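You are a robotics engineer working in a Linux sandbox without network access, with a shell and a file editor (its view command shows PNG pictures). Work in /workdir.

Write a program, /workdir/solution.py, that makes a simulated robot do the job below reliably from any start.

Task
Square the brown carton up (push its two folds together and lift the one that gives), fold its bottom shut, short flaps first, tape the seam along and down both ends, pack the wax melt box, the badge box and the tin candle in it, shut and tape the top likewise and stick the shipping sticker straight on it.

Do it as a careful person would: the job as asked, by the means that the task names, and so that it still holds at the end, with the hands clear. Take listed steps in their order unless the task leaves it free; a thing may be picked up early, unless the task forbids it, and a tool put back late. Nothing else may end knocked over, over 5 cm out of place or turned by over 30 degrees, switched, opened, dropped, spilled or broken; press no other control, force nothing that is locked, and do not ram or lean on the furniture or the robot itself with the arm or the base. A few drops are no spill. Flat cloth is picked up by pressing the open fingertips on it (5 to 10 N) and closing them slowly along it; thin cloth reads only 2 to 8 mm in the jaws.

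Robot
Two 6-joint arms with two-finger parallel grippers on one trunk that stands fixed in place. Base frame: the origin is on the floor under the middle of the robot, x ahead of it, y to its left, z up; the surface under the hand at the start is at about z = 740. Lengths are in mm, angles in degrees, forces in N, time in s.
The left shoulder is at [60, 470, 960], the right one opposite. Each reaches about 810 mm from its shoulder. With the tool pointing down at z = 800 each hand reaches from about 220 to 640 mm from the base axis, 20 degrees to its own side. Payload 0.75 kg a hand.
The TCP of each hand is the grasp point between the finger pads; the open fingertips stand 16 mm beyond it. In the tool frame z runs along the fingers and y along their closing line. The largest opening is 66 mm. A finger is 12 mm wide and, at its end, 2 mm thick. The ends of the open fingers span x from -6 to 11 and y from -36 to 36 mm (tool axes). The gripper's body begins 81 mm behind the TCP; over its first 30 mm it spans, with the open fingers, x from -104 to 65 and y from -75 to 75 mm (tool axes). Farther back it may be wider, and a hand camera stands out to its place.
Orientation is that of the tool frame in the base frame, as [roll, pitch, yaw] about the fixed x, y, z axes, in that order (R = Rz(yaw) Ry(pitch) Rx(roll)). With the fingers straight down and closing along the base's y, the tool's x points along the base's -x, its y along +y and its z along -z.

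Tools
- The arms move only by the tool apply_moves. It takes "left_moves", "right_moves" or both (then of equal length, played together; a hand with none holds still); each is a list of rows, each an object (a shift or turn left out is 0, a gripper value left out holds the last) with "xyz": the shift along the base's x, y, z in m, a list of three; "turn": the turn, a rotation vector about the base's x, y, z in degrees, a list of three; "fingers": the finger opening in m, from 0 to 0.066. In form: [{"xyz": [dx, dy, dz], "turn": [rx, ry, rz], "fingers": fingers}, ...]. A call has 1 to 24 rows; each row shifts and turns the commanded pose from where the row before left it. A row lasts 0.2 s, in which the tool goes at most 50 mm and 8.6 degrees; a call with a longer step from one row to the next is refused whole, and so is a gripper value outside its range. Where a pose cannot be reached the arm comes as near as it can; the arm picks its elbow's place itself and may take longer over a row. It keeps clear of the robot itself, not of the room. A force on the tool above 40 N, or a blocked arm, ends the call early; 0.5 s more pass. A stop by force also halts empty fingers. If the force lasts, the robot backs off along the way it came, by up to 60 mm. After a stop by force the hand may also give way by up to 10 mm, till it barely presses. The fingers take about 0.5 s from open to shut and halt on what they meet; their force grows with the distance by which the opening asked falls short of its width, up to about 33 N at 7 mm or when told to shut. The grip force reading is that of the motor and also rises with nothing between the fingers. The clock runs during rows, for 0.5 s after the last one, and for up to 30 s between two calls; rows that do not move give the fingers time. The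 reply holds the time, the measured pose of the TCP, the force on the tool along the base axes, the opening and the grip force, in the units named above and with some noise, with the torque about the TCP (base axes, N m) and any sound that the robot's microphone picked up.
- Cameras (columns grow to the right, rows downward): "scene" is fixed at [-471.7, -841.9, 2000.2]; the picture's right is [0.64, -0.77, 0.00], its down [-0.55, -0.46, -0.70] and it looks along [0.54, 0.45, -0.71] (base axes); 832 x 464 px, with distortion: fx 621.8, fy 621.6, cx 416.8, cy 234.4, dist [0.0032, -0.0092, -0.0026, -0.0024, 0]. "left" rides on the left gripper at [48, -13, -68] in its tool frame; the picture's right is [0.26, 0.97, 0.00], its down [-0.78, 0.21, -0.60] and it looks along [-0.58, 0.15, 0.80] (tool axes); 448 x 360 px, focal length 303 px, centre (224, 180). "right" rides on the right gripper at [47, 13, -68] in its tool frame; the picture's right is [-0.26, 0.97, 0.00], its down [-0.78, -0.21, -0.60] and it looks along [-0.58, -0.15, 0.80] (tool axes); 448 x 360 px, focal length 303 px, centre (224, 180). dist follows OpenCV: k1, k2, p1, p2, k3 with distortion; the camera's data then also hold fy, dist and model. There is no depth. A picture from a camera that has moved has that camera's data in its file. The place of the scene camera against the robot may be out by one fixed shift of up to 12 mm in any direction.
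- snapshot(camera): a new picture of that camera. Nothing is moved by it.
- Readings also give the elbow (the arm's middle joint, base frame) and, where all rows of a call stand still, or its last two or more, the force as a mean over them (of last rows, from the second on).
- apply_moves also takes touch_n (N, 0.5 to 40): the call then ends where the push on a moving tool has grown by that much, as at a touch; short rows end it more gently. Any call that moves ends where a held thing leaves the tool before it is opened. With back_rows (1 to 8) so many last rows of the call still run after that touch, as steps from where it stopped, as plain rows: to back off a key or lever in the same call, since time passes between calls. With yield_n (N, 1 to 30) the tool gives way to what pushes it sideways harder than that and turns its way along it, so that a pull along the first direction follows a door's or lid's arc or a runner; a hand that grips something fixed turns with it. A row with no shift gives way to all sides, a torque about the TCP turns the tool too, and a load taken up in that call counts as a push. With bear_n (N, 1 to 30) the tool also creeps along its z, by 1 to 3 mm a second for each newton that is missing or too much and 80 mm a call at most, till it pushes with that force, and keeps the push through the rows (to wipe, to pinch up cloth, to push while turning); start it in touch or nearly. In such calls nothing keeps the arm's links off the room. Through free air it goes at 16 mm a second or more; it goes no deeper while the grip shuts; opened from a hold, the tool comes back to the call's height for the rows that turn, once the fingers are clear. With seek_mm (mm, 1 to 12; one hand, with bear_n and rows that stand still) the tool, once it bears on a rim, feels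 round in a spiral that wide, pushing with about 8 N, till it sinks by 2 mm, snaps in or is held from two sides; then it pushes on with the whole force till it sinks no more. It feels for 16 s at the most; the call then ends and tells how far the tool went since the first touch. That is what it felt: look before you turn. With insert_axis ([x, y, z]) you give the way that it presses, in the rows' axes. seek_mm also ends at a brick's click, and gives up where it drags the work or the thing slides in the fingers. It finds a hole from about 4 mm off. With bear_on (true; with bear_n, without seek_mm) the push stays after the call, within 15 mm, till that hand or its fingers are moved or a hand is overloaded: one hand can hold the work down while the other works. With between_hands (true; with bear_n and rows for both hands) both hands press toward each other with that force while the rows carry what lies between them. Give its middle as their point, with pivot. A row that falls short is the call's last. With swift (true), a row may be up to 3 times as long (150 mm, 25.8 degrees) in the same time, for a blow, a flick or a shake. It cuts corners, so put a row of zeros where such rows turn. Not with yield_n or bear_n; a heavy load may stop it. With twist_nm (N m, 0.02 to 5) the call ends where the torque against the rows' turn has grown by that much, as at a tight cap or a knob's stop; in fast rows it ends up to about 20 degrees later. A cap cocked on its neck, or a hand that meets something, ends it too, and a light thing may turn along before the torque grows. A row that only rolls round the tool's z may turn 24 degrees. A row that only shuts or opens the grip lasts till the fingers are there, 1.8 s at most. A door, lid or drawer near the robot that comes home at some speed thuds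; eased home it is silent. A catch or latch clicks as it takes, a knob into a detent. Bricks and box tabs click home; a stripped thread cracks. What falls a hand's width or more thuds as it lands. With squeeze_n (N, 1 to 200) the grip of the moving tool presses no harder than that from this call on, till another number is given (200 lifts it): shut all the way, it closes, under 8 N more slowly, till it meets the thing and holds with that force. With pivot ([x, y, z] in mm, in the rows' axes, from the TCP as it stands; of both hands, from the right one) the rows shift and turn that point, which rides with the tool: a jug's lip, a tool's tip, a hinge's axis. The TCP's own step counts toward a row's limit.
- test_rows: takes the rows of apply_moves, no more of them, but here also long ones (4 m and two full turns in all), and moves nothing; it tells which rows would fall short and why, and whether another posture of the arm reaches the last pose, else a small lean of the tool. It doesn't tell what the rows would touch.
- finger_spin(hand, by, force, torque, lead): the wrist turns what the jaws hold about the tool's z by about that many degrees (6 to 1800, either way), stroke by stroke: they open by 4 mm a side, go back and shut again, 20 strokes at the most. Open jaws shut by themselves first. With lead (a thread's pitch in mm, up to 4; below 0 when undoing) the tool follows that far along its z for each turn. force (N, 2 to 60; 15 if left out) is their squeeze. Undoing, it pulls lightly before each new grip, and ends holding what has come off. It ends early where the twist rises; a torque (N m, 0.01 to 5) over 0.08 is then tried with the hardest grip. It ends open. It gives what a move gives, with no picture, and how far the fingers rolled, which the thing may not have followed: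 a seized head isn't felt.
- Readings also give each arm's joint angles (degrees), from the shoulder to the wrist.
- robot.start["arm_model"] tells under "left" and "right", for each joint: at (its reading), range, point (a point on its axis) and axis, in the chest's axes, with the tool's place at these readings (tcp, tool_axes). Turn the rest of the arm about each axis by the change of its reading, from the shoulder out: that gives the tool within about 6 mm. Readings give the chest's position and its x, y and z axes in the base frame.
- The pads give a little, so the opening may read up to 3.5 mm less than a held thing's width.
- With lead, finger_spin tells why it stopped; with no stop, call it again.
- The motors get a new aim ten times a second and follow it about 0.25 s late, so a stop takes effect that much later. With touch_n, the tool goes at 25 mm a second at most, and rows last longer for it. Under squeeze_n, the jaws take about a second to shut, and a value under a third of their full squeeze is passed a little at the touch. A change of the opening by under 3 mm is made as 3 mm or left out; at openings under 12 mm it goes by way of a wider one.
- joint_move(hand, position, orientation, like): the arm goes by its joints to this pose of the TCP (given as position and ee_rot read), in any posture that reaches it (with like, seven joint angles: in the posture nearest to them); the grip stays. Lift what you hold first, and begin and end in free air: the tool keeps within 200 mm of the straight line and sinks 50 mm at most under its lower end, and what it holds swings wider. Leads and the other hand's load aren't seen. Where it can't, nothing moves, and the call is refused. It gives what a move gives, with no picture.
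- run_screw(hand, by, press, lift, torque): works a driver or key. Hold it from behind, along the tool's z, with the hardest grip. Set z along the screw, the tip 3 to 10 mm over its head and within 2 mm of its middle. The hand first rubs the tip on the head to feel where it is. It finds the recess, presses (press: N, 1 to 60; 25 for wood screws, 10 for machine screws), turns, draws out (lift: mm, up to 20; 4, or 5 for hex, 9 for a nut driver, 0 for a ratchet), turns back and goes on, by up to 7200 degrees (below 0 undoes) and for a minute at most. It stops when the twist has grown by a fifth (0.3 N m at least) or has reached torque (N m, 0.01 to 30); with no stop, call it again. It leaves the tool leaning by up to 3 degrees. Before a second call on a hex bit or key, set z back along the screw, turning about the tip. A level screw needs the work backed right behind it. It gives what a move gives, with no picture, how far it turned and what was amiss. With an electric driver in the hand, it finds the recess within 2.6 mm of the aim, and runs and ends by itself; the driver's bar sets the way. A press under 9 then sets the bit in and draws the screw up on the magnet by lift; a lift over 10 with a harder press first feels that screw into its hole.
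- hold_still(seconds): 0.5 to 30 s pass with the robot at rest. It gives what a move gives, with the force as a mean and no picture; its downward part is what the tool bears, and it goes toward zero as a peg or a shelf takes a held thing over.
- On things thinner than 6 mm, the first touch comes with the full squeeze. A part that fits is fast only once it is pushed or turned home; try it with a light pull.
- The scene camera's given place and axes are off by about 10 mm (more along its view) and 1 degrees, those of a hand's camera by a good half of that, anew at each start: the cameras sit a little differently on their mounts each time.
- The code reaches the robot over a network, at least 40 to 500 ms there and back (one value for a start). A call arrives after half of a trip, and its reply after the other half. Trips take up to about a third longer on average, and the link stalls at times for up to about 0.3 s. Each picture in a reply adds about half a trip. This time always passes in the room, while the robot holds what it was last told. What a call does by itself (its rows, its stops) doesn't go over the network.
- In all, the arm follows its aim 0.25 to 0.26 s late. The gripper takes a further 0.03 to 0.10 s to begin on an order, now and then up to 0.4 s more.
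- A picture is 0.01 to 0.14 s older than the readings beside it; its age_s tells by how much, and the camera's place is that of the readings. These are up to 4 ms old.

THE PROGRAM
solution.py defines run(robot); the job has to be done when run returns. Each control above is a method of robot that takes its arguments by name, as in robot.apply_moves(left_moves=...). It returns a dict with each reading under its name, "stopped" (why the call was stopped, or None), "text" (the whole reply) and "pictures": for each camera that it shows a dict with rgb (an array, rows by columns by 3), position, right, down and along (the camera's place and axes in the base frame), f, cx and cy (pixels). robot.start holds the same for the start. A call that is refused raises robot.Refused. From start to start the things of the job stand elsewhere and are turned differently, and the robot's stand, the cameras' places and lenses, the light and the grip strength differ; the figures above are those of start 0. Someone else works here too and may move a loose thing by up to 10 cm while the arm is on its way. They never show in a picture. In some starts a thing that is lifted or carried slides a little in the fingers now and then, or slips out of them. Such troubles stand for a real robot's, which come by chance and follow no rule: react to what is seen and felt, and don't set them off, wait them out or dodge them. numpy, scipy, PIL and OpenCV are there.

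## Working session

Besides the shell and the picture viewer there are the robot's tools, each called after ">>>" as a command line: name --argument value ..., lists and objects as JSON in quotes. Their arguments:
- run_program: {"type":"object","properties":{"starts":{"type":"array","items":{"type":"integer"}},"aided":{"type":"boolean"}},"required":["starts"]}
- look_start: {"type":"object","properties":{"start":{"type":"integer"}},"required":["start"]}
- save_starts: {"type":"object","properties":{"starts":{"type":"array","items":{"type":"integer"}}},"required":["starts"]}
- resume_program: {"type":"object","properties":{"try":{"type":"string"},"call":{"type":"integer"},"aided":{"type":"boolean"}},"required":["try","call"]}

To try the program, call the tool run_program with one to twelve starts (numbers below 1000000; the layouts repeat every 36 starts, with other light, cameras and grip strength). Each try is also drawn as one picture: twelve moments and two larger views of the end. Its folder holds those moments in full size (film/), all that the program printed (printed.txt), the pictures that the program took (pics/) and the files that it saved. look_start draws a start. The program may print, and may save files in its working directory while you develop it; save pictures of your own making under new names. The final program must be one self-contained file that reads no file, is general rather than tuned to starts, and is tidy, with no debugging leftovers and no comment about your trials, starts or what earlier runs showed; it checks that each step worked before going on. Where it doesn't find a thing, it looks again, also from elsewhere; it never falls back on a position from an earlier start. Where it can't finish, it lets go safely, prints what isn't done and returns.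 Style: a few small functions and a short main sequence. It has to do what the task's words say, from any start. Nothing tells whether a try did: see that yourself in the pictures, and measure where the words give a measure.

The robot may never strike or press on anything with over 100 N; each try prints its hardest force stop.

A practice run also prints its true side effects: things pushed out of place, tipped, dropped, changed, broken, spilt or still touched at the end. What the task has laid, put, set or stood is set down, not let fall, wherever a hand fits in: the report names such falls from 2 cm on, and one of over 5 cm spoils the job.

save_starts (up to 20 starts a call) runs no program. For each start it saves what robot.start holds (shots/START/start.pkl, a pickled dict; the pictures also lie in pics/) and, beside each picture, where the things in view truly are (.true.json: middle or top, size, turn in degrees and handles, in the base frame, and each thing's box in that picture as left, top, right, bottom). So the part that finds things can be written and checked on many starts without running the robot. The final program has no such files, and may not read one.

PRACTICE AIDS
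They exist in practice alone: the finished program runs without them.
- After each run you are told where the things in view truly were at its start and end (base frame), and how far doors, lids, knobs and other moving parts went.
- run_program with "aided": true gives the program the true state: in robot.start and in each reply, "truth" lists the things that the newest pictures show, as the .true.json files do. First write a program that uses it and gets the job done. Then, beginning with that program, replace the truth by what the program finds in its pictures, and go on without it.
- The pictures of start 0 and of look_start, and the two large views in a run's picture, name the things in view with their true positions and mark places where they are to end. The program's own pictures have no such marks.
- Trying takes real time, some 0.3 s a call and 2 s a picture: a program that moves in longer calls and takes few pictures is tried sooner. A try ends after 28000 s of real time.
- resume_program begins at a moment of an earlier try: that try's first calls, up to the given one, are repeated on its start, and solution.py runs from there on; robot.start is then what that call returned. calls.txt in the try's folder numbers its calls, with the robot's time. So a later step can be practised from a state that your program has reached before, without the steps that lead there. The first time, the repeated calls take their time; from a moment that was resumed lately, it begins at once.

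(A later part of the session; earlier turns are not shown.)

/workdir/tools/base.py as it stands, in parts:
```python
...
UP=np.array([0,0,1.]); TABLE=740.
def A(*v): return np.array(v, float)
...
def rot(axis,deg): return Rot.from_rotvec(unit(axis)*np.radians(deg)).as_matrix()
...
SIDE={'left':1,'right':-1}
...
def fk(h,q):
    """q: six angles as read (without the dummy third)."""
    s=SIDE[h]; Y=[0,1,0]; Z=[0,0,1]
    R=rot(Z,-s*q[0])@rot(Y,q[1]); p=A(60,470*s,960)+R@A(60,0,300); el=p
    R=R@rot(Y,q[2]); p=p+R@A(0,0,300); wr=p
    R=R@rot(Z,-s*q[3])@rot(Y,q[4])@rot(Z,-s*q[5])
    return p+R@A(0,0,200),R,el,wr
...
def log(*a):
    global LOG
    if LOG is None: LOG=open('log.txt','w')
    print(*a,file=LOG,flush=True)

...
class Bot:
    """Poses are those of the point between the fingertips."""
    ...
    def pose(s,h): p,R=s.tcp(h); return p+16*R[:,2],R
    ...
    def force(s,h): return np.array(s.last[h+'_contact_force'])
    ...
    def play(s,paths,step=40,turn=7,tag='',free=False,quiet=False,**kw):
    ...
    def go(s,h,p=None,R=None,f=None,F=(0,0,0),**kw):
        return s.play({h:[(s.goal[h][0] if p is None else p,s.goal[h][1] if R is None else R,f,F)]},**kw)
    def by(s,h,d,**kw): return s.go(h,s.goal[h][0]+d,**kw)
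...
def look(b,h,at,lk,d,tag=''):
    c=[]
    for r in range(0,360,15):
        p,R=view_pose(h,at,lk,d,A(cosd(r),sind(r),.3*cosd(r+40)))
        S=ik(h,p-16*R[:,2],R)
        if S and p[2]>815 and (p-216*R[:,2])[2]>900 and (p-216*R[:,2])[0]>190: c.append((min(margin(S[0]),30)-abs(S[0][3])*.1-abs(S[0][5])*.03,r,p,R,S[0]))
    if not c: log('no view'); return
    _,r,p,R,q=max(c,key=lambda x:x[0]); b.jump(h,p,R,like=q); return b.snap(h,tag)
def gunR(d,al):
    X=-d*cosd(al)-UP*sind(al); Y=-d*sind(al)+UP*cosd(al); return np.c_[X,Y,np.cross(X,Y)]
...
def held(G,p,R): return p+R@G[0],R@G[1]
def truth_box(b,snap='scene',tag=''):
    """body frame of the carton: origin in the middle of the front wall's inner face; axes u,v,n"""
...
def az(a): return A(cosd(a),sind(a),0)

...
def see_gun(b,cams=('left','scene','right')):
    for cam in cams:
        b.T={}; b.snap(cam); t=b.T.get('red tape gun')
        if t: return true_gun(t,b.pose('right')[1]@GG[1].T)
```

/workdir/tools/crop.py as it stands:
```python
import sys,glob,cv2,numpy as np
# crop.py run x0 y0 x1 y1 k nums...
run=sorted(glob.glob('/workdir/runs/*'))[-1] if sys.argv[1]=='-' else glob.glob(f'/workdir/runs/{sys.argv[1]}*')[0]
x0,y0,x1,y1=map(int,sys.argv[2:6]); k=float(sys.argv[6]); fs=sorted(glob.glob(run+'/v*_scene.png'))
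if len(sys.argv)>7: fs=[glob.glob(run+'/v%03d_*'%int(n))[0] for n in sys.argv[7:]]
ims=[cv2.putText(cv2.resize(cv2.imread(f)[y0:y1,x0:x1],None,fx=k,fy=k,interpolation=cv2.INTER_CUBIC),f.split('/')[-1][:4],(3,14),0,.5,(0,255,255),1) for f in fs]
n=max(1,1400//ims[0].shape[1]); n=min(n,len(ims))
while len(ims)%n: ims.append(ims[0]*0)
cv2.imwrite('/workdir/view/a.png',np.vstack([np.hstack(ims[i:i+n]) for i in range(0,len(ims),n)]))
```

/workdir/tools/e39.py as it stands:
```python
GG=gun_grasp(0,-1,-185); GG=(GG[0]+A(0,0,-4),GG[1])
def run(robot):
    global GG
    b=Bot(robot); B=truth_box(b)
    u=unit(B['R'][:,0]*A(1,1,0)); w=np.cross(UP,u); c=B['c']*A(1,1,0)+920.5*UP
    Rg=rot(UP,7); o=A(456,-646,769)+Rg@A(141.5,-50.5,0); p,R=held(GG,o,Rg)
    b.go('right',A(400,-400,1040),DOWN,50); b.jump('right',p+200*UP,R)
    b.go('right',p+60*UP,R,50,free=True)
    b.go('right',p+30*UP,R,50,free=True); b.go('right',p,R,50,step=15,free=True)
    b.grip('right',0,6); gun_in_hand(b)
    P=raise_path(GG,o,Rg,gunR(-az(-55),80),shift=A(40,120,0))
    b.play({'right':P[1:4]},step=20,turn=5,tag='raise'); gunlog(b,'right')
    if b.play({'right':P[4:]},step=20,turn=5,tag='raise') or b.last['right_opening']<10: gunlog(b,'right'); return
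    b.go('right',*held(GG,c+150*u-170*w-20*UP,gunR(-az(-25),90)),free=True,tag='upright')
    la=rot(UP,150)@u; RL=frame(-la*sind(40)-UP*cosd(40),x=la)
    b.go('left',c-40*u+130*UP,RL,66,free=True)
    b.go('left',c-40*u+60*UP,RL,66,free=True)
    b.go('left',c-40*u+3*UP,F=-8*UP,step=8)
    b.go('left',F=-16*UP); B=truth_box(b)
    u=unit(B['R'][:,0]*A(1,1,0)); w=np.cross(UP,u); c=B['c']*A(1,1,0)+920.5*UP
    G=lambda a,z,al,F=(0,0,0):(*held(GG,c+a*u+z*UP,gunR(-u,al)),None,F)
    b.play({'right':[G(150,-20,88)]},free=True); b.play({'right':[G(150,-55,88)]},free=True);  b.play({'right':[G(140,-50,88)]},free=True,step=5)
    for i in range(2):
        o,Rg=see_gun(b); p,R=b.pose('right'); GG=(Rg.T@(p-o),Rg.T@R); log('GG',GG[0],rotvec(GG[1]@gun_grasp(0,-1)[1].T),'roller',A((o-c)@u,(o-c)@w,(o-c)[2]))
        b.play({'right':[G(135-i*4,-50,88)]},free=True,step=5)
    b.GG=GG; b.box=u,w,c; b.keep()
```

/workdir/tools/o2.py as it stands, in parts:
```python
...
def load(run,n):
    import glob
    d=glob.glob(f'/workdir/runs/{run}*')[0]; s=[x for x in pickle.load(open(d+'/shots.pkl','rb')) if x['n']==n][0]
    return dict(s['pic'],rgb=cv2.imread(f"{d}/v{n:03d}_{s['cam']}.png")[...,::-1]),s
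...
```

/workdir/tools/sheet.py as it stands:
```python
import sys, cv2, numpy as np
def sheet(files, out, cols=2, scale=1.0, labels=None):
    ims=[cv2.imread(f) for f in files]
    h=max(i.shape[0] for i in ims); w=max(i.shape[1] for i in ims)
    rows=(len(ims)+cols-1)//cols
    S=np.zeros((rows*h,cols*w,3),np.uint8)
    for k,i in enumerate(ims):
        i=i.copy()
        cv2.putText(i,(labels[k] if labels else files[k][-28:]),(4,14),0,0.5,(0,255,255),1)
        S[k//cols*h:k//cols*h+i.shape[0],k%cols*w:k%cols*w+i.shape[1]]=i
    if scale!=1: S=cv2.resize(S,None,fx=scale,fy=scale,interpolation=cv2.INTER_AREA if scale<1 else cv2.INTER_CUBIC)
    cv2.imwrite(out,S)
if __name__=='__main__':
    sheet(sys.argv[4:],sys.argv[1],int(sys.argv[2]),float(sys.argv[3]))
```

>>> run_program --starts '[16]' --aided true

```text
start 16: the program ran to its end; ended at 212 s after 149 calls; force stops 0; side effects: order badges is still touched; order melts is still touched; picture: runs/058_start16/film.png
truly, at the start (base frame, mm): wax melt box middle [335.0, 282.0, 756.0], turned -83.0 degrees; brown carton inside top [238.0, -100.0, 818.0], turned -71.0 degrees; badge box middle [244.0, 172.0, 754.0], turned -5.0 degrees; tin candle middle [469.0, 73.0, 758.0], turned -172.0 degrees; shipping sticker middle [463.0, 225.0, 815.0], turned -97.0 degrees; brown carton back wall middle [328.0, -228.0, 751.0], turned to 178.0 degrees (shut 90.0, open 0.0); brown carton left wall middle [270.0, -57.0, 748.0], turned to 2.0 degrees (shut 90.0, open 0.0); brown carton front top flap middle [364.0, -57.0, 742.0], turned to 0.0 degrees (shut 90.0, open 0.0); brown carton left top flap middle [351.0, -30.0, 748.0], turned to 0.0 degrees (shut 90.0, open 0.0); brown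 carton back top flap middle [412.0, -199.0, 751.0], turned to 0.0 degrees (shut 90.0, open 0.0); brown carton front bottom flap middle [196.0, -114.0, 742.0], turned to 0.0 degrees (shut 90.0, open 0.0); brown carton left bottom flap middle [190.0, -84.0, 748.0], turned to 0.0 degrees (shut 90.0, open 0.0); brown carton back bottom flap middle [244.0, -256.0, 751.0], turned to 0.0 degrees (shut 90.0, open 0.0); label feeder middle [489.0, 222.0, 777.0], turned -97.0 degrees; red tape gun middle [430.0, -467.0, 769.0], turned -7.0 degrees; leaflet middle [731.0, -63.0, 873.0], turned -92.0 degrees
truly, at the end (base frame, mm): wax melt box middle [373.0, 314.0, 1025.0], turned 0.0 degrees; brown carton inside top [238.0, -101.0, 818.0], turned -71.0 degrees; badge box middle [417.0, -362.0, 953.0], turned -167.0 degrees; tin candle middle [469.0, 73.0, 758.0], turned -172.0 degrees; shipping sticker middle [463.0, 225.0, 815.0], turned -97.0 degrees; red tape gun middle [430.0, -467.0, 769.0], turned -7.0 degrees; brown carton back wall middle [328.0, -228.0, 751.0], turned to 178.0 degrees (shut 90.0, open 0.0); brown carton back top flap middle [412.0, -200.0, 751.0], turned to 0.0 degrees (shut 90.0, open 0.0); brown carton right bottom flap middle [257.0, -284.0, 744.0], turned to -0.0 degrees (shut 90.0, open 0.0); brown carton back bottom flap middle [244.0, -257.0, 751.0], turned to 0.0 degrees (shut 90.0, open 0.0); label feeder middle [489.0, 222.0, 777.0], turned -97.0 degrees; brown carton front top flap middle [364.0, -58.0, 742.0], turned to 0.0 degrees (shut 90.0, open 0.0); brown carton front bottom flap middle [196.0, -115.0, 742.0], turned to 0.0 degrees (shut 90.0, open 0.0); brown carton left wall middle [270.0, -58.0, 748.0], turned to 2.0 degrees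 (shut 90.0, open 0.0); brown carton left top flap middle [351.0, -31.0, 748.0], turned to 0.4 degrees (shut 90.0, open 0.0); brown carton left bottom flap middle [190.0, -85.0, 748.0], turned to 0.0 degrees (shut 90.0, open 0.0)
truly, parts that move: brown carton back wall turns from 90 (shut) to 0 (open) degrees: 178 at the start, 178 to 178 on the way, 178 at the end; brown carton left wall turns from 90 (shut) to 0 (open) degrees: 2 at the start, 2 to 2 on the way, 2 at the end; brown carton front top flap turns from 90 (shut) to 0 (open) degrees: 0 at the start, 0 to 0 on the way, 0 at the end; brown carton left top flap turns from 90 (shut) to 0 (open) degrees: 0 at the start, 0 to 0.4 on the way, 0.4 at the end; brown carton back top flap turns from 90 (shut) to 0 (open) degrees: 0 at the start, 0 to 0 on the way, 0 at the end; brown carton front bottom flap turns from 90 (shut) to 0 (open) degrees: 0 at the start, 0 to 0 on the way, 0 at the end; brown carton left bottom flap turns from 90 (shut) to 0 (open) degrees: 0 at the start, 0 to 0 on the way, 0 at the end; brown carton back bottom flap turns from 90 (shut) to 0 (open) degrees: 0 at the start, 0 to 0 on the way, 0 at the end
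```

```bash
cd /workdir; cat > tools/cal2.py <<'E'
STATE=None
exec(open('/workdir/tools/base.py').read())
from scipy.optimize import least_squares
import sys
D=pickle.load(open(sys.argv[1],'rb'))
np.set_printoptions(precision=2)
def grav(h,q):
    # gravity torque of a plausible mass model
    def com(q):
        p,R,el,wr=fk(h,q); sh=A(60,470*SIDE[h],960)
        return .8*(sh+el)[2]/2+.75*(el+wr)[2]/2+1.0*(wr+R@A(-8,0,85))[2]
    return np.array([(com(q+.01*e)-com(q))/np.radians(.01)*9.8/1000 for e in np.eye(6)])
for h in SIDE:
    d=[x for x in D if x['h']==h and x['t'] and x['op']>30]; print(h,len(d),[x['st'][:30] for x in d if x['st']])
    for x in d: x['g']=grav(h,x['q'])
    def res(z,mode):
        out=[]
        for x in d:
            dq=z[6:12].copy()*('o' in mode)
            if 'g' in mode: dq-=z[12:18]*x['g']
            if 'b' in mode: dq-=z[18:24]*np.tanh(x['g']/.05)
            if 'w' in mode: dq-=z[24:30]*x['way']
            if 's' in mode: dq+=z[36:42]*(x['q']-A(0,0,90,0,60,0))/100
            p,R=fk(h,x['q']+dq)[:2]
            if 'B' in mode:
                Rb=Rot.from_rotvec(z[33:36],degrees=True).as_matrix(); sh=A(60,470*SIDE[h],960); p=sh+Rb@(p-sh)+z[30:33]; R=Rb@R
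            Ro=R@Rot.from_rotvec(z[3:6],degrees=True).as_matrix()@x['R0']; t=x['t']
            e=p+R@z[:3]-t['centre']; yaw=(np.degrees(np.arctan2(Ro[1,0],Ro[0,0]))-t['yaw']+180)%360-180
            out.append(np.r_[e,yaw*np.hypot(Ro[0,0],Ro[1,0]),np.degrees(np.arccos(Ro[2,2]))-t['tilt']])
        return np.array(out)
    R0=Rot.from_matrix(d[0]['tcp'][1].T@rot(UP,d[0]['t']['yaw'])).as_matrix(); 
    for x in d: x['R0']=R0
    for mode in ('','o','og','ob','ow','oB','os','ogbw','ogbwB','ogbwBs'):
        r=least_squares(lambda z:np.r_[res(z,mode).ravel(),z*.05],np.zeros(42)); e=res(r.x,mode); z=r.x
        print(mode.ljust(7),'rms',np.sqrt((e**2).mean(0)),'tool',z[:3],'off',z[6:12],*([ 'g',z[12:18]] if 'g' in mode else []),*(['b',z[18:24]] if 'b' in mode else []),*(['w',z[24:30]] if 'w' in mode else []),*(['B',z[30:36]] if 'B' in mode else []),*(['s',z[36:42]] if 's' in mode else []))
E
python3 tools/cal2.py runs/058_start16/D.pkl
```

```text
left 40 []
        rms [0.74 0.86 0.79 0.4  0.57] tool [-5.54  0.43  4.44] off [0. 0. 0. 0. 0. 0.]
o       rms [0.62 0.68 0.73 0.4  0.45] tool [-5.48  0.26  4.4 ] off [ 0.05  0.02 -0.02 -0.3   0.06  0.2 ]/workdir/tools/cal2.py:29: RuntimeWarning: invalid value encountered in arccos
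  out.append(np.r_[e,yaw*np.hypot(Ro[0,0],Ro[1,0]),np.degrees(np.arccos(Ro[2,2]))-t['tilt']])
Traceback (most recent call last):
  File "/workdir/tools/cal2.py", line 34, in <module>
    r=least_squares(lambda z:np.r_[res(z,mode).ravel(),z*.05],np.zeros(42)); e=res(r.x,mode); z=r.x
ValueError: array must not contain infs or NaNs
```

```bash
cd /workdir; sed -i 's/np.arccos(Ro\[2,2\])/np.arctan2(np.hypot(Ro[0,2],Ro[1,2])+1e-9,Ro[2,2])/' tools/cal2.py; sed -i "s/for mode in ('','o','og','ob','ow','oB','os','ogbw','ogbwB','ogbwBs')/for mode in ('','o','og','ob','ow','oB')/" tools/cal2.py; time python3 tools/cal2.py runs/058_start16/D.pkl
```

```text
left 40 []
        rms [0.74 0.86 0.79 0.4  0.57] tool [-5.54  0.43  4.44] off [0. 0. 0. 0. 0. 0.]
o       rms [0.62 0.68 0.73 0.4  0.45] tool [-5.48  0.26  4.4 ] off [ 0.05  0.02 -0.02 -0.3   0.06  0.19]
og      rms [0.61 0.66 0.49 0.37 0.37] tool [-5.45  0.35  3.52] off [ 0.09  0.54 -0.23 -0.39  0.12  0.23] g [ 0.   -0.06  0.05 -0.49 -0.13  1.89]
ob      rms [0.58 0.61 0.73 0.39 0.44] tool [-5.35  0.32  4.  ] off [ 0.05  0.01  0.03 -0.31 -0.03  0.19] b [ 0.    0.01  0.03 -0.18 -0.    0.12]
ow      rms [0.58 0.62 0.65 0.39 0.42] tool [-5.39  0.29  4.17] off [ 0.05  0.1  -0.05 -0.3   0.11  0.2 ] w [ 0.05  0.05 -0.01 -0.04  0.01  0.03]
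oB      rms [0.36 0.39 0.31 0.38 0.32] tool [-5.31  0.33  3.71] off [ 0.07  0.1   0.51 -0.39  0.11  0.27] B [ 2.98 -0.26  0.36  0.03 -0.39 -0.08]
right 40 []
        rms [5.02 6.54 5.75 1.23 2.7 ] tool [-12.56   1.49   4.88] off [0. 0. 0. 0. 0. 0.]
o       rms [1.45 1.7  1.32 0.35 0.5 ] tool [-11.58  -0.06   5.15] off [-1.92  0.54 -0.84  3.54  1.82 -1.95]
og      rms [1.19 1.74 0.76 0.31 0.47] tool [-11.29   0.06   3.3 ] off [-1.93  1.73 -0.99  3.63  2.02 -1.96] g [-0.   -0.13  0.01 -1.07 -0.51 -3.29]
ob      rms [1.36 1.74 1.32 0.34 0.46] tool [-11.41  -0.02   4.78] off [-1.93  0.29 -0.4   3.55  1.79 -1.96] b [ 0.    0.29 -0.4  -0.18  0.02 -0.13]
ow      rms [1.38 1.34 1.28 0.37 0.41] tool [-11.04   0.08   4.81] off [-1.95  0.67 -0.88  3.61  1.88 -1.97] w [ 0.13  0.05 -0.07 -0.18  0.07  0.04]
oB      rms [0.41 0.36 0.36 0.28 0.27] tool [-11.16   0.1    4.42] off [-0.58  0.61  0.26  3.87  1.84 -1.59] B [ 7.48 -3.53  0.68  0.24 -0.69 -0.58]
real	0m26.971s
user	0m35.778s
sys	0m0.096s
```

```bash
cd /workdir; python3 - <<'E'
s=open('tools/cal2.py').read()
s=s.replace("            Ro=R@","            if 'T' in mode: p=p+z[30:33]\n            Ro=R@")
s=s.replace("('','o','og','ob','ow','oB')","('oT','ogT','obT','ogB')").replace("if 'B' in mode else []","if 'B' in mode or 'T' in mode else []")
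s+="""        if mode=='ogT':
            for x in d[:6]:
                p,R=fk(h,x['q']+z[6:12]-z[12:18]*x['g'])[:2]; print('    q',x['q'].round(),'g',x['g'],'true-read',p+z[30:33]-x['tcp'][0])
            S=pickle.load(open('/workdir/shots/16/start.pkl','rb')); q=np.delete(S[h+'_joint angles'],2); p=fk(h,q+z[6:12]-z[12:18]*grav(h,q))[0]; print('   start',q,p+z[30:33]-S[h+'_position'],fk(h,q)[0]-S[h+'_position'])
"""
open('tools/cal2.py','w').write(s)
E
python3 tools/cal2.py runs/058_start16/D.pkl
```

```text
left 40 []
oT      rms [0.37 0.41 0.43 0.38 0.34] tool [-5.29  0.31  3.66] off [ 0.18 -0.23  0.47 -0.42  0.15  0.27] B [ 2.91 -0.3   0.3   0.    0.    0.  ]
ogT     rms [0.38 0.39 0.42 0.37 0.33] tool [-5.27  0.34  3.3 ] off [ 0.17 -0.1   0.37 -0.44  0.13  0.28] g [-0.   -0.01  0.02 -0.24 -0.16  1.21] B [ 2.67 -0.34  0.1   0.    0.    0.  ]
    q [  -6.    3.  110.   -0.   67. -159.] g [ 0.   -5.24 -3.65  0.02  0.07 -0.  ] true-read [-0.22 -0.26 -0.96]
    q [ 25.  -0. 115.  -0.  66.  43.] g [ 0.   -4.97 -3.73 -0.05 -0.05  0.  ] true-read [ 0.29  1.3  -1.01]
    q [ -9. -17. 118.  -0.  79.  10.] g [ 0.   -3.36 -4.04 -0.02 -0.07  0.  ] true-read [ 0.04  0.02 -1.5 ]
    q [ -0.  17.  66.  -1.  98. -10.] g [ 0.   -7.09 -4.08  0.01 -0.07  0.  ] true-read [ 0.62 -0.13 -0.71]
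    q [  6. -13. 108.   0.  86.  96.] g [ 0.   -3.82 -4.02 -0.08  0.01  0.  ] true-read [ 0.32  0.65 -1.45]
    q [ 42.  -1. 110.  -0.  72.  77.] g [ 0.   -4.95 -3.83 -0.07 -0.01  0.  ] true-read [ 0.98  1.91 -1.09]
   start [39.6  3.3 89.3  0.2 88.2 39.4] [ 1.44  1.25 -1.  ] [ 0.28 -0.28  0.06]
obT     rms [0.38 0.36 0.43 0.38 0.34] tool [-5.2   0.35  3.32] off [ 0.18 -0.12  0.23 -0.43  0.14  0.27] b [ 0.   -0.12  0.23 -0.09 -0.05  0.09] B [ 2.88 -0.33 -0.14  0.    0.    0.  ]
ogB     rms [0.37 0.39 0.31 0.37 0.32] tool [-5.29  0.35  3.45] off [ 0.08  0.05  0.49 -0.4   0.12  0.26] g [-0.   -0.01 -0.   -0.17 -0.1   1.56] B [ 2.83 -0.25  0.16  0.07 -0.27 -0.08]
right 40 []
oT      rms [0.41 0.41 0.41 0.29 0.33] tool [-11.18   0.12   4.41] off [-1.16 -0.06  0.2   3.84  1.88 -1.59] B [ 7.3  -3.6   0.79  0.    0.    0.  ]
ogT     rms [0.42 0.39 0.38 0.27 0.31] tool [-11.11   0.14   3.77] off [-1.17  0.1   0.41  3.87  1.96 -1.61] g [ 0.   -0.02 -0.08 -0.33 -0.19  0.87] B [ 7.18 -3.6   0.04  0.    0.    0.  ]
    q [  18.    3.  114.   -0.   63. -108.] g [ 0.   -5.18 -3.59  0.07  0.02  0.  ] true-read [-1.48 -0.69 -0.23]
    q [24. -7. 92.  0. 96. 18.] g [ 0.   -4.57 -4.09 -0.02 -0.07  0.  ] true-read [-1.89  0.05  0.03]
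    q [   8.   16.   70.    0.   95. -138.] g [ 0.   -6.88 -3.97  0.06  0.06  0.  ] true-read [-0.45  0.11  0.2 ]
    q [ 31.  -2. 120.  -0.  61. -84.] g [ 0.   -4.64 -3.56  0.07 -0.01  0.  ] true-read [-2.11 -2.38 -0.27]
    q [15. -1. 90. -0. 92. 29.] g [ 0.   -5.25 -4.1  -0.04 -0.06  0.  ] true-read [-1.18  0.73  0.09]
    q [  3.  12.  76.  -0.  92. -68.] g [-0.   -6.64 -4.06  0.07 -0.02 -0.  ] true-read [-0.06  1.14  0.17]
   start [52.1 17.2 80.1  0.  83.6 51.9] [-0.53 -5.79  0.02] [ 0.17  0.56 -0.25]
obT     rms [0.42 0.41 0.41 0.28 0.32] tool [-11.13   0.14   4.3 ] off [-1.16 -0.03  0.1   3.85  1.87 -1.59] b [ 0.   -0.03  0.1  -0.04 -0.01  0.07] B [ 7.28 -3.62  0.67  0.    0.    0.  ]
ogB     rms [0.41 0.35 0.34 0.28 0.28] tool [-11.13   0.11   4.13] off [-0.59  0.65  0.49  3.88  1.93 -1.6 ] g [-0.   -0.01 -0.08 -0.11 -0.02  0.91] B [ 7.49 -3.5   0.29  0.24 -0.64 -0.58]
```

```bash
cd /workdir
python3 - <<'E'
s=open('tools/e39.py').read()
s=s.replace("    b.go('right',*held(GG,c+150*u-170*w-20*UP,gunR(-az(-25),90)),free=True,tag='upright')\n","    if b.go('right',*held(GG,c+150*u-170*w-20*UP,gunR(-az(-25),90)),free=True,tag='upright'): return\n")
open('tools/e39.py','w').write(s)
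E
tools/mk e39
```

```text
(no output)
```

>>> resume_program --try "045_start33" --call 228 --aided true

```text
start 33: the program ran to its end; ended at 322 s after 24 calls; force stops 0; side effects: order carton back bottom is still touched; order carton front bottom is still touched; order gun is still touched; picture: runs/059_start33/film.png
truly, at the start (base frame, mm): brown carton middle [469.0, -5.0, 742.0], turned -90.0 degrees; wax melt box middle [469.0, 180.0, 756.0], turned 0.0 degrees; brown carton inside top [424.0, -5.0, 818.0], turned -90.0 degrees; badge box middle [612.0, 133.0, 754.0], turned 179.0 degrees; tin candle middle [457.0, 272.0, 758.0], turned 40.0 degrees; shipping sticker middle [554.0, 290.0, 815.0], turned -90.0 degrees; brown carton front bottom flap middle [380.0, -5.0, 742.0], turned to 0.0 degrees (shut 90.0, open 0.0); brown carton back bottom flap middle [380.0, -155.0, 751.0], turned to 0.0 degrees (shut 90.0, open 0.0); brown carton left bottom flap middle [384.0, 25.0, 748.0], turned to 0.0 degrees (shut 90.0, open 0.0); label feeder middle [580.0, 290.0, 777.0], turned -90.0 degrees; brown carton right bottom flap middle [384.0, -185.0, 744.0], turned to -0.0 degrees (shut 90.0, open 0.0); brown carton left wall middle [469.0, 25.0, 748.0], turned to 2.0 degrees (shut 90.0, open 0.0); brown carton back wall middle [469.0, -155.0, 751.0], turned to 178.0 degrees (shut 90.0, open 0.0); brown carton right wall middle [469.0, -185.0, 744.0], turned to 2.0 degrees (shut 90.0, open 0.0); brown carton left top flap middle [554.0, 25.0, 748.0], turned to 0.0 degrees (shut 90.0, open 0.0); brown carton front top flap middle [558.0, -5.0, 742.0], turned to 0.0 degrees (shut 90.0, open 0.0)
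truly, at the end (base frame, mm): brown carton middle [384.0, -142.0, 866.0], turned -4.0 degrees; wax melt box middle [469.0, 180.0, 756.0], turned 0.0 degrees; brown carton inside top [389.0, -66.0, 911.0], turned -4.0 degrees; badge box middle [612.0, 133.0, 754.0], turned 179.0 degrees; tin candle middle [457.0, 272.0, 758.0], turned 40.0 degrees; shipping sticker middle [554.0, 290.0, 815.0], turned -90.0 degrees; brown carton left bottom flap middle [321.0, -61.0, 913.0], turned to 90.0 degrees (shut 90.0, open 0.0); brown carton back bottom flap middle [392.0, -27.0, 917.0], turned to 90.3 degrees (shut 90.0, open 0.0); brown carton front bottom flap middle [387.0, -104.0, 917.0], turned to 89.8 degrees (shut 90.0, open 0.0); red tape gun middle [565.0, -77.0, 1013.0], turned 1.0 degrees; brown carton left wall middle [282.0, -59.0, 866.0], turned to 89.9 degrees (shut 90.0, open 0.0); brown carton back wall middle [394.0, 11.0, 866.0], turned to 90.1 degrees (shut 90.0, open 0.0); brown carton right bottom flap middle [458.0, -70.0, 913.0], turned to 90.0 degrees (shut 90.0, open 0.0); brown carton right wall middle [496.0, -72.0, 866.0], turned to 89.9 degrees (shut 90.0, open 0.0); brown carton front top flap middle [384.0, -143.0, 778.0], turned to -0.5 degrees (shut 90.0, open 0.0); leaflet middle [848.0, -80.0, 873.0], turned -90.0 degrees
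truly, parts that move: brown carton front bottom flap turns from 90 (shut) to 0 (open) degrees: 0 at the start, 0 to 89.8 on the way, 89.8 at the end; brown carton back bottom flap turns from 90 (shut) to 0 (open) degrees: 0 at the start, 0 to 90.3 on the way, 90.3 at the end; brown carton left bottom flap turns from 90 (shut) to 0 (open) degrees: 0 at the start, 0 to 90 on the way, 90 at the end; brown carton right bottom flap turns from 90 (shut) to 0 (open) degrees: -0 at the start, -0 to 90 on the way, 90 at the end; brown carton left wall turns from 90 (shut) to 0 (open) degrees: 2 at the start, 2 to 89.9 on the way, 89.9 at the end; brown carton back wall turns from 90 (shut) to 0 (open) degrees: 178 at the start, 90.1 to 178 on the way, 90.1 at the end; brown carton right wall turns from 90 (shut) to 0 (open) degrees: 2 at the start, 2 to 89.9 on the way, 89.9 at the end; brown carton left top flap turns from 90 (shut) to 0 (open) degrees: 0 at the start, 0 to 0 on the way, 0 at the end
```

```bash
cd /workdir; tools/lg | cut -c1-200 | grep -v snap | tail -12; tools/mk e40 059
```

```text
[13] l [349.6 -64.9 1061.9] e [0.6 1.8 11.4] F [3 -6 1] op 65.8 q [69 27 57 -23 63 39]
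[14] l [346.5 -64.3 984.2] e [-2.6 2.4 3.7] F [-1 -1 1] op 65.8 q [69 27 72 -29 50 47]
[15] l [344.7 -67.8 925.9] e [-4.3 -1.1 2.4] F [0 -2 12] op 64.9 q [69 31 78 -33 42 54]
[16] l [344.4 -67.9 925.4] e [-4.6 -1.3 1.9] F [2 -2 19] op 65.1 q [69 31 78 -32 42 54]
 box o [384. -140.8 866. ] c [388.9 -65.9 866.2] u az -3.7 uz -0.00 vz -1.00 th 89.9
[18] r [563.1 -57. 1085.4] e [-3.7 1.3 -1.1] F [-5 0 -4] op 21.6 q [22 39 64 96 65 73]
[19] r [569.8 -58.6 1055.7] e [3. -0.3 4.2] F [1 1 -3] op 21.6 q [22 42 65 98 66 69]
[20] r [561.6 -59.8 1052.5] e [4.8 -2.1 -4.1] F [6 2 -5] op 21.6 q [22 40 68 99 66 68]
GG [-177.3 29.3 -24.1] [-0.6 -4.1 2. ] roller [142.1 5.7 -46.5]
[22] r [548.8 -52.7 1048.5] e [0.6 -0.6 -0.2] F [6 2 -6] op 21.6 q [23 38 70 95 64 67]
GG [-178.7 29.2 -24.2] [0.4 -4. 2. ] roller [135.8 -0.8 -51.6]
[24] r [543.5 -51.9 1049.3] e [-0.7 -0.2 -0.9] F [6 2 -5] op 21.6 q [23 37 73 96 63 66]
call 252 time 322.2 state of 322.2
```

>>> resume_program --try "059_start33" --call 252 --aided true

```text
start 33: the program ran to its end; ended at 340 s after 22 calls; force stops 0; side effects: order carton back bottom is still touched; order carton front bottom is still touched; order gun is still touched; picture: runs/060_start33/film.png
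truly, at the start (base frame, mm): brown carton middle [469.0, -5.0, 742.0], turned -90.0 degrees; wax melt box middle [469.0, 180.0, 756.0], turned 0.0 degrees; brown carton inside top [424.0, -5.0, 818.0], turned -90.0 degrees; badge box middle [612.0, 133.0, 754.0], turned 179.0 degrees; tin candle middle [457.0, 272.0, 758.0], turned 40.0 degrees; shipping sticker middle [554.0, 290.0, 815.0], turned -90.0 degrees; brown carton front bottom flap middle [380.0, -5.0, 742.0], turned to 0.0 degrees (shut 90.0, open 0.0); brown carton back bottom flap middle [380.0, -155.0, 751.0], turned to 0.0 degrees (shut 90.0, open 0.0); brown carton left bottom flap middle [384.0, 25.0, 748.0], turned to 0.0 degrees (shut 90.0, open 0.0); label feeder middle [580.0, 290.0, 777.0], turned -90.0 degrees; brown carton right bottom flap middle [384.0, -185.0, 744.0], turned to -0.0 degrees (shut 90.0, open 0.0); brown carton left wall middle [469.0, 25.0, 748.0], turned to 2.0 degrees (shut 90.0, open 0.0); brown carton back wall middle [469.0, -155.0, 751.0], turned to 178.0 degrees (shut 90.0, open 0.0); brown carton right wall middle [469.0, -185.0, 744.0], turned to 2.0 degrees (shut 90.0, open 0.0); brown carton left top flap middle [554.0, 25.0, 748.0], turned to 0.0 degrees (shut 90.0, open 0.0); brown carton front top flap middle [558.0, -5.0, 742.0], turned to 0.0 degrees (shut 90.0, open 0.0)
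truly, at the end (base frame, mm): brown carton middle [380.0, -145.0, 867.0], turned -5.0 degrees; brown carton inside top [386.0, -68.0, 912.0], turned -5.0 degrees; badge box middle [612.0, 133.0, 754.0], turned 179.0 degrees; shipping sticker middle [554.0, 290.0, 815.0], turned -90.0 degrees; brown carton left bottom flap middle [318.0, -63.0, 913.0], turned to 90.0 degrees (shut 90.0, open 0.0); brown carton back bottom flap middle [390.0, -30.0, 917.0], turned to 90.3 degrees (shut 90.0, open 0.0); brown carton front bottom flap middle [383.0, -107.0, 917.0], turned to 90.3 degrees (shut 90.0, open 0.0); red tape gun middle [423.0, -81.0, 1068.0], turned -7.0 degrees; brown carton back wall middle [393.0, 8.0, 867.0], turned to 90.4 degrees (shut 90.0, open 0.0); brown carton right bottom flap middle [455.0, -74.0, 914.0], turned to 90.0 degrees (shut 90.0, open 0.0); brown carton left top flap middle [281.0, -60.0, 781.0], turned to 0.0 degrees (shut 90.0, open 0.0); brown carton right wall middle [493.0, -77.0, 868.0], turned to 89.6 degrees (shut 90.0, open 0.0); brown carton front top flap middle [381.0, -145.0, 778.0], turned to 0.3 degrees (shut 90.0, open 0.0); brown carton right top flap middle [494.0, -77.0, 783.0], turned to -0.0 degrees (shut 90.0, open 0.0)
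truly, parts that move: brown carton front bottom flap turns from 90 (shut) to 0 (open) degrees: 0 at the start, 0 to 90.3 on the way, 90.3 at the end; brown carton back bottom flap turns from 90 (shut) to 0 (open) degrees: 0 at the start, 0 to 90.3 on the way, 90.3 at the end; brown carton left bottom flap turns from 90 (shut) to 0 (open) degrees: 0 at the start, 0 to 90 on the way, 90 at the end; brown carton right bottom flap turns from 90 (shut) to 0 (open) degrees: -0 at the start, -0 to 90 on the way, 90 at the end; brown carton left wall turns from 90 (shut) to 0 (open) degrees: 2 at the start, 2 to 89.9 on the way, 89.6 at the end; brown carton back wall turns from 90 (shut) to 0 (open) degrees: 178 at the start, 90.1 to 178 on the way, 90.4 at the end; brown carton right wall turns from 90 (shut) to 0 (open) degrees: 2 at the start, 2 to 89.9 on the way, 89.6 at the end; brown carton left top flap turns from 90 (shut) to 0 (open) degrees: 0 at the start, 0 to 0 on the way, 0 at the end
```

```bash
cd /workdir; tools/lg | cut -c1-200 | grep -v "\] snap" | tail -22; python3 tools/show.py - 4 340 left scene
```

```text
1 read [119.1 4. -49.5] true F [6.8 2.2 -5.2] Mz -0.14
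3 read [119. 4.2 -49.2] true [119.7 3.7 -48.6] F [6.5 1. -5.5] Mz -0.44
5 120.5 -35 88 read [119. 4.2 -38.5] true [118.3 4.5 -38.5] F [3.1 -0.6 -7.3] Mz -0.45
7 120.5 -20 86 read [118.8 5.1 -21.4] true [120.9 5.2 -21.3] F [8.1 2.5 -4.9] Mz -0.42
9 120.5 -10 74 read [117.6 3.1 -12.3] true [119.8 4.1 -12.6] F [7.7 1.7 -5.4] Mz -0.33
11 120.5 0 62 read [114.2 3.5 -0.9] true [117.5 5. -2. ] F [6.4 2. -4.8] Mz -0.21
13 117 8.5 52 read [106.4 3.6 4.9] true [111.4 4.8 4.6] F [4.3 2.2 -4. ] Mz -0.02
15 108.5 12 45 read [101.8 0.3 8.5] true [108.4 0.2 8.3] F [5.1 1.5 -4.5] Mz 0.02
17 95 12 45 read [95.8 -4.6 10.6] true [101.9 -4.3 9.4] F [8.2 3.2 -2.1] Mz 0.09
19 read [92.9 -9.9 10.9] true [99.3 -10.2 10.5] F [10.1 5.5 4.8] Mz 0.10
 heard: rip
21 read [90.2 -15.3 12. ] true [96.6 -15.2 10.5] F [12. 6.2 6.2] Mz 0.02
 box o [380.1 -143.2 867. ] c [386.5 -68.5 867. ] u az -4.5 uz 0.00 vz -1.00 th 89.6
```

View /workdir/view/a.png

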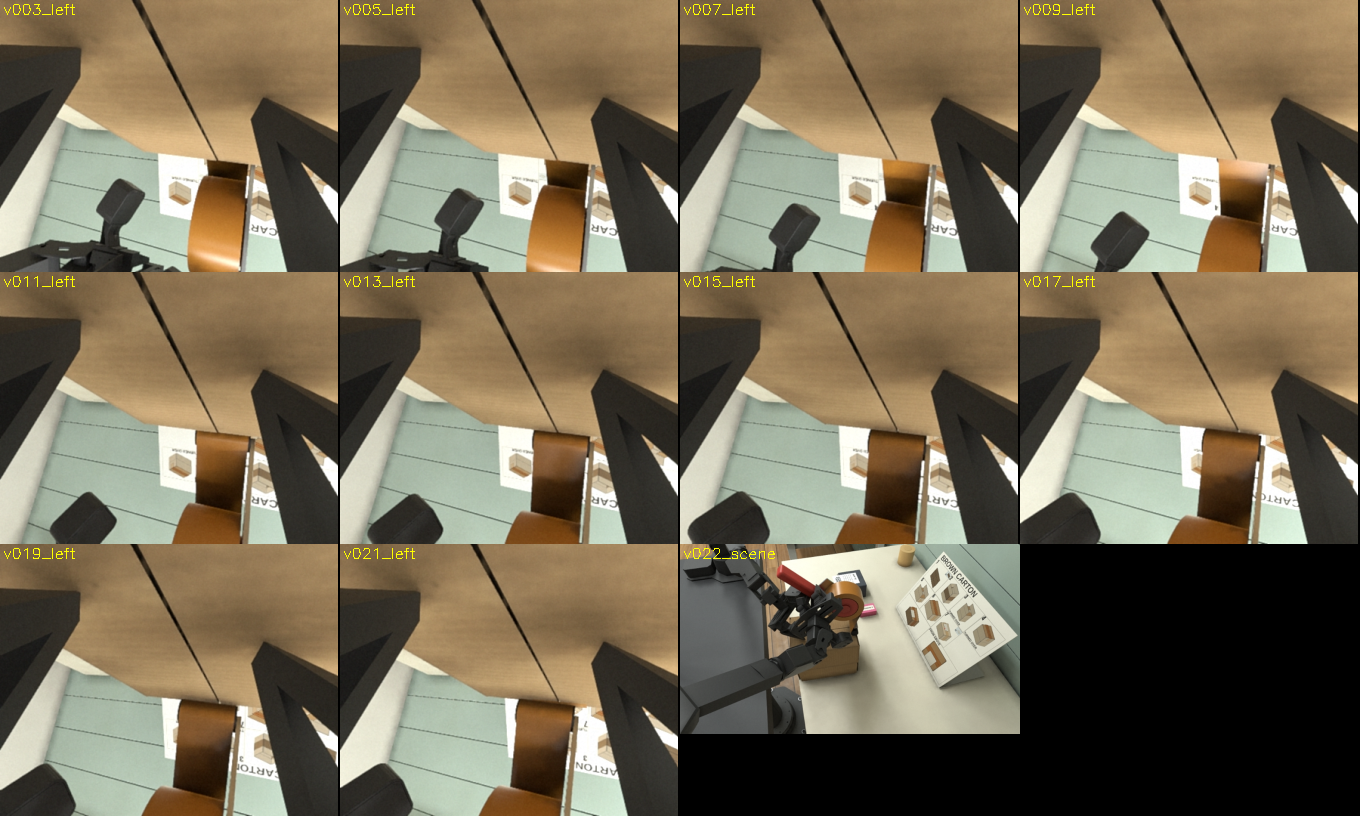

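```bash
cd /workdir; cat > tools/e43.py <<'E'
def run(robot):
    global GG
    b=Bot(robot); GG=b.GG; u,w,c=b.box
    G=lambda a,z,al,F=(0,0,0):(*held(GG,c+a*u+z*UP-4*w,gunR(-u,al)),None,F)
    loc=lambda o:A((o-c)@u,(o-c)@w,(o-c)[2])
    def mv(*P,tag='',step=5,see=True,**kw):
        b.play({'right':list(P)},step=step,turn=3,quiet=True,**kw); p,R=b.pose('right'); o=p-R@GG[1].T@GG[0]
        t=see_gun(b) if see else None
        log(b.n,tag,'read',loc(o),'true',loc(t[0]) if t else '','F',b.force('right'),'Mz %.2f'%(R[:,2]@b.last['right_ft_torque']),'op',b.last['right_opening'])
    nY=lambda al:-gunR(-u,al)[:,1]
    for F in (3,5,6,7,8,9,10,11,12,14,16):
        mv(G(120.5,-50,90,F*nY(90)),tag=f'F{F}',see=F%2)
        if 'rip' in b.last['text']: break
    F+=1
    for a,z,al in ((120.5,-35,90),(120.5,-20,88),(120.5,-10,80),(120.5,0,72),(117,8.5,66),(108.5,12,64)): mv(G(a,z,al,F*nY(al)*min(1,(a-90)/30)-UP*np.interp(a,[108,120],[8,0])),tag=f'{a} {z} {al}')
    mv(G(95,8,64,-10*UP)); mv(G(75,8,64,-10*UP)); mv(G(60,8,64,-10*UP)); truth_box(b)
    b.go('left',F=(0,0,0)); b.by('left',A(-30,20,40),step=10); b.by('left',A(0,200,30))
    look(b,'left',c+108*u-20*UP,A(-.35,-1,-.55),230)
E
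tools/mk e43 059
```

```text
call 252 time 322.2 state of 322.2
```

>>> resume_program --try "059_start33" --call 252 --aided true

```text
start 33: the program ran to its end; ended at 345 s after 26 calls; force stops 0; side effects: order gun is still touched; picture: runs/061_start33/film.png
truly, at the start (base frame, mm): brown carton middle [469.0, -5.0, 742.0], turned -90.0 degrees; wax melt box middle [469.0, 180.0, 756.0], turned 0.0 degrees; brown carton inside top [424.0, -5.0, 818.0], turned -90.0 degrees; badge box middle [612.0, 133.0, 754.0], turned 179.0 degrees; tin candle middle [457.0, 272.0, 758.0], turned 40.0 degrees; shipping sticker middle [554.0, 290.0, 815.0], turned -90.0 degrees; brown carton front bottom flap middle [380.0, -5.0, 742.0], turned to 0.0 degrees (shut 90.0, open 0.0); brown carton back bottom flap middle [380.0, -155.0, 751.0], turned to 0.0 degrees (shut 90.0, open 0.0); brown carton left bottom flap middle [384.0, 25.0, 748.0], turned to 0.0 degrees (shut 90.0, open 0.0); label feeder middle [580.0, 290.0, 777.0], turned -90.0 degrees; brown carton right bottom flap middle [384.0, -185.0, 744.0], turned to -0.0 degrees (shut 90.0, open 0.0); brown carton left wall middle [469.0, 25.0, 748.0], turned to 2.0 degrees (shut 90.0, open 0.0); brown carton back wall middle [469.0, -155.0, 751.0], turned to 178.0 degrees (shut 90.0, open 0.0); brown carton right wall middle [469.0, -185.0, 744.0], turned to 2.0 degrees (shut 90.0, open 0.0); brown carton left top flap middle [554.0, 25.0, 748.0], turned to 0.0 degrees (shut 90.0, open 0.0); brown carton front top flap middle [558.0, -5.0, 742.0], turned to 0.0 degrees (shut 90.0, open 0.0)
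truly, at the end (base frame, mm): brown carton middle [384.0, -144.0, 866.0], turned -4.0 degrees; wax melt box middle [469.0, 180.0, 756.0], turned 0.0 degrees; brown carton inside top [388.0, -67.0, 911.0], turned -4.0 degrees; badge box middle [612.0, 133.0, 754.0], turned 179.0 degrees; tin candle middle [457.0, 272.0, 758.0], turned 40.0 degrees; shipping sticker middle [554.0, 290.0, 815.0], turned -90.0 degrees; red tape gun middle [436.0, -73.0, 1077.0], turned -3.0 degrees; brown carton right bottom flap middle [457.0, -71.0, 913.0], turned to 90.0 degrees (shut 90.0, open 0.0); brown carton back bottom flap middle [391.0, -28.0, 917.0], turned to 90.2 degrees (shut 90.0, open 0.0); brown carton right wall middle [495.0, -74.0, 866.0], turned to 89.7 degrees (shut 90.0, open 0.0); brown carton back wall middle [394.0, 10.0, 866.0], turned to 90.3 degrees (shut 90.0, open 0.0); brown carton front bottom flap middle [386.0, -106.0, 917.0], turned to 90.3 degrees (shut 90.0, open 0.0); brown carton left bottom flap middle [320.0, -63.0, 913.0], turned to 90.0 degrees (shut 90.0, open 0.0); brown carton right top flap middle [495.0, -74.0, 782.0], turned to -0.0 degrees (shut 90.0, open 0.0); brown carton back top flap middle [394.0, 7.0, 778.0], turned to 3.3 degrees (shut 90.0, open 0.0); brown carton front top flap middle [384.0, -143.0, 778.0], turned to 0.5 degrees (shut 90.0, open 0.0)
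truly, parts that move: brown carton front bottom flap turns from 90 (shut) to 0 (open) degrees: 0 at the start, 0 to 90.3 on the way, 90.3 at the end; brown carton back bottom flap turns from 90 (shut) to 0 (open) degrees: 0 at the start, 0 to 90.3 on the way, 90.2 at the end; brown carton left bottom flap turns from 90 (shut) to 0 (open) degrees: 0 at the start, 0 to 90 on the way, 90 at the end; brown carton right bottom flap turns from 90 (shut) to 0 (open) degrees: -0 at the start, -0 to 90 on the way, 90 at the end; brown carton left wall turns from 90 (shut) to 0 (open) degrees: 2 at the start, 2 to 89.9 on the way, 89.7 at the end; brown carton back wall turns from 90 (shut) to 0 (open) degrees: 178 at the start, 90.1 to 178 on the way, 90.3 at the end; brown carton right wall turns from 90 (shut) to 0 (open) degrees: 2 at the start, 2 to 89.9 on the way, 89.7 at the end; brown carton left top flap turns from 90 (shut) to 0 (open) degrees: 0 at the start, 0 to 0 on the way, 0 at the end
```

```bash
cd /workdir; tools/lg | cut -c1-200 | grep -v "\] snap" | tail -32; python3 tools/show.py - 2 560 $(ls runs/061*/v*png | tail -2 | sed 's/.*v0*\([0-9]*\)_.*/\1/')
```

```text
2 F3 read [119.2 -1.9 -49.5] true [118.9 -1.8 -48.6] F [8. 2.8 -4.7] Mz -0.28 op 21.6
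4 120.5 -35 90 read [119.6 -2.9 -37.3] true [120.3 -1.8 -37.1] F [3.8 0.1 -6.6] Mz -0.32 op 21.6
6 120.5 -20 88 read [119.4 -0.6 -21.1] true [120. -0.3 -20.6] F [8.1 1.7 -4.9] Mz -0.30 op 21.6
8 120.5 -10 80 read [118.7 -1.3 -10.4] true [120.1 -0.5 -10.9] F [8.2 2.2 -4.5] Mz -0.33 op 21.6
10 120.5 0 72 read [114.8 1. 0.9] true [116.5 1.7 0.3] F [6.4 2. -3.3] Mz -0.19 op 21.6
12 117 8.5 66 read [109.4 -0.7 4.4] true [112.5 1.3 3.7] F [4.5 1.5 -3.8] Mz -0.10 op 21.6
14 108.5 12 64 read [108.5 -7.2 5.3] true [110.8 -6.1 4.5] F [6.3 1.9 -2.2] Mz -0.31 op 21.6
 heard: rip
16 read [107.3 -14.7 4.8] true [112.8 -12.9 4.6] F [5.9 1.9 -0.1] Mz -0.53 op 21.6
18 read [100. -22.8 3.6] true [112. -15.6 4.4] F [8.8 0.9 -2.4] Mz -0.84 op 22.1
 heard: rip
20 read [65.8 -9.5 7.3] true [80.8 -0.5 10. ] F [3.1 0.8 1.1] Mz -0.36 op 22.3
 box o [383.8 -140.3 866.4] c [388.7 -65.5 866.3] u az -3.4 uz -0.00 vz -1.00 th 89.7
[22] l [344.1 -68.1 925.7] e [-4.9 -1.4 2.2] F [0 0 4] op 65.8 q [70 31 78 -33 42 54]
[23] l [319.4 -46.1 964.3] e [0.4 0.5 0.8] F [1 -4 -1] op 65.8 q [72 23 83 -33 45 55]
[24] l [318.4 151.1 999. ] e [-0.7 -2.2 5.5] F [1 -2 1] op 65.8 q [59 -12 121 -26 36 41]
[25] jump left [521.7 36.3 981.2] e [-2.5 0.8 6.8] q [36 36 57 25 58 -121] 
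```

View /workdir/view/a.png

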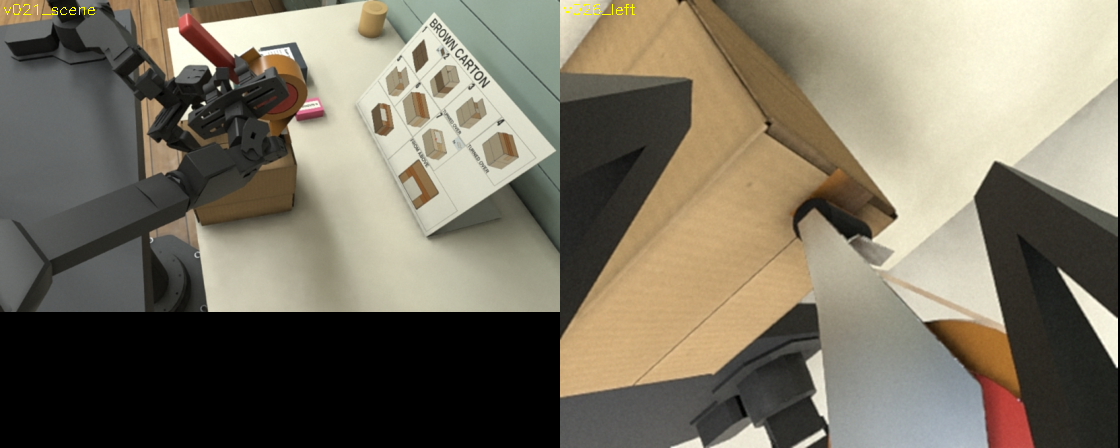

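```bash
cd /workdir; tools/lg | cut -c1-200 | head -3; tools/lg 060 | head -3; python3 tools/crop.py - 120 70 330 260 4 26
```

```text
 [2] snap left bbf=90 bw=90 fbf=90 ftf=-0 lbf=90 lw=90 rbf=90 rw=90 ([384.0, -142.0, 866.0], -4.0, 90)
2 F3 read [119.2 -1.9 -49.5] true [118.9 -1.8 -48.6] F [8. 2.8 -4.7] Mz -0.28 op 21.6
 [4] snap left bbf=90 bw=90 fbf=90 ftf=-0 lbf=90 lw=90 rbf=90 rw=90 ([384.0, -142.0, 866.0], -4.0, 90)
1 read [119.1 4. -49.5] true F [6.8 2.2 -5.2] Mz -0.14
 [3] snap left bbf=90 btf=4 bw=90 fbf=90 lbf=90 ltf=0 lw=90 rbf=90 rw=90 ([384.0, -142.0, 866.0], -4.0, 90)
3 read [119. 4.2 -49.2] true [119.7 3.7 -48.6] F [6.5 1. -5.5] Mz -0.44
```

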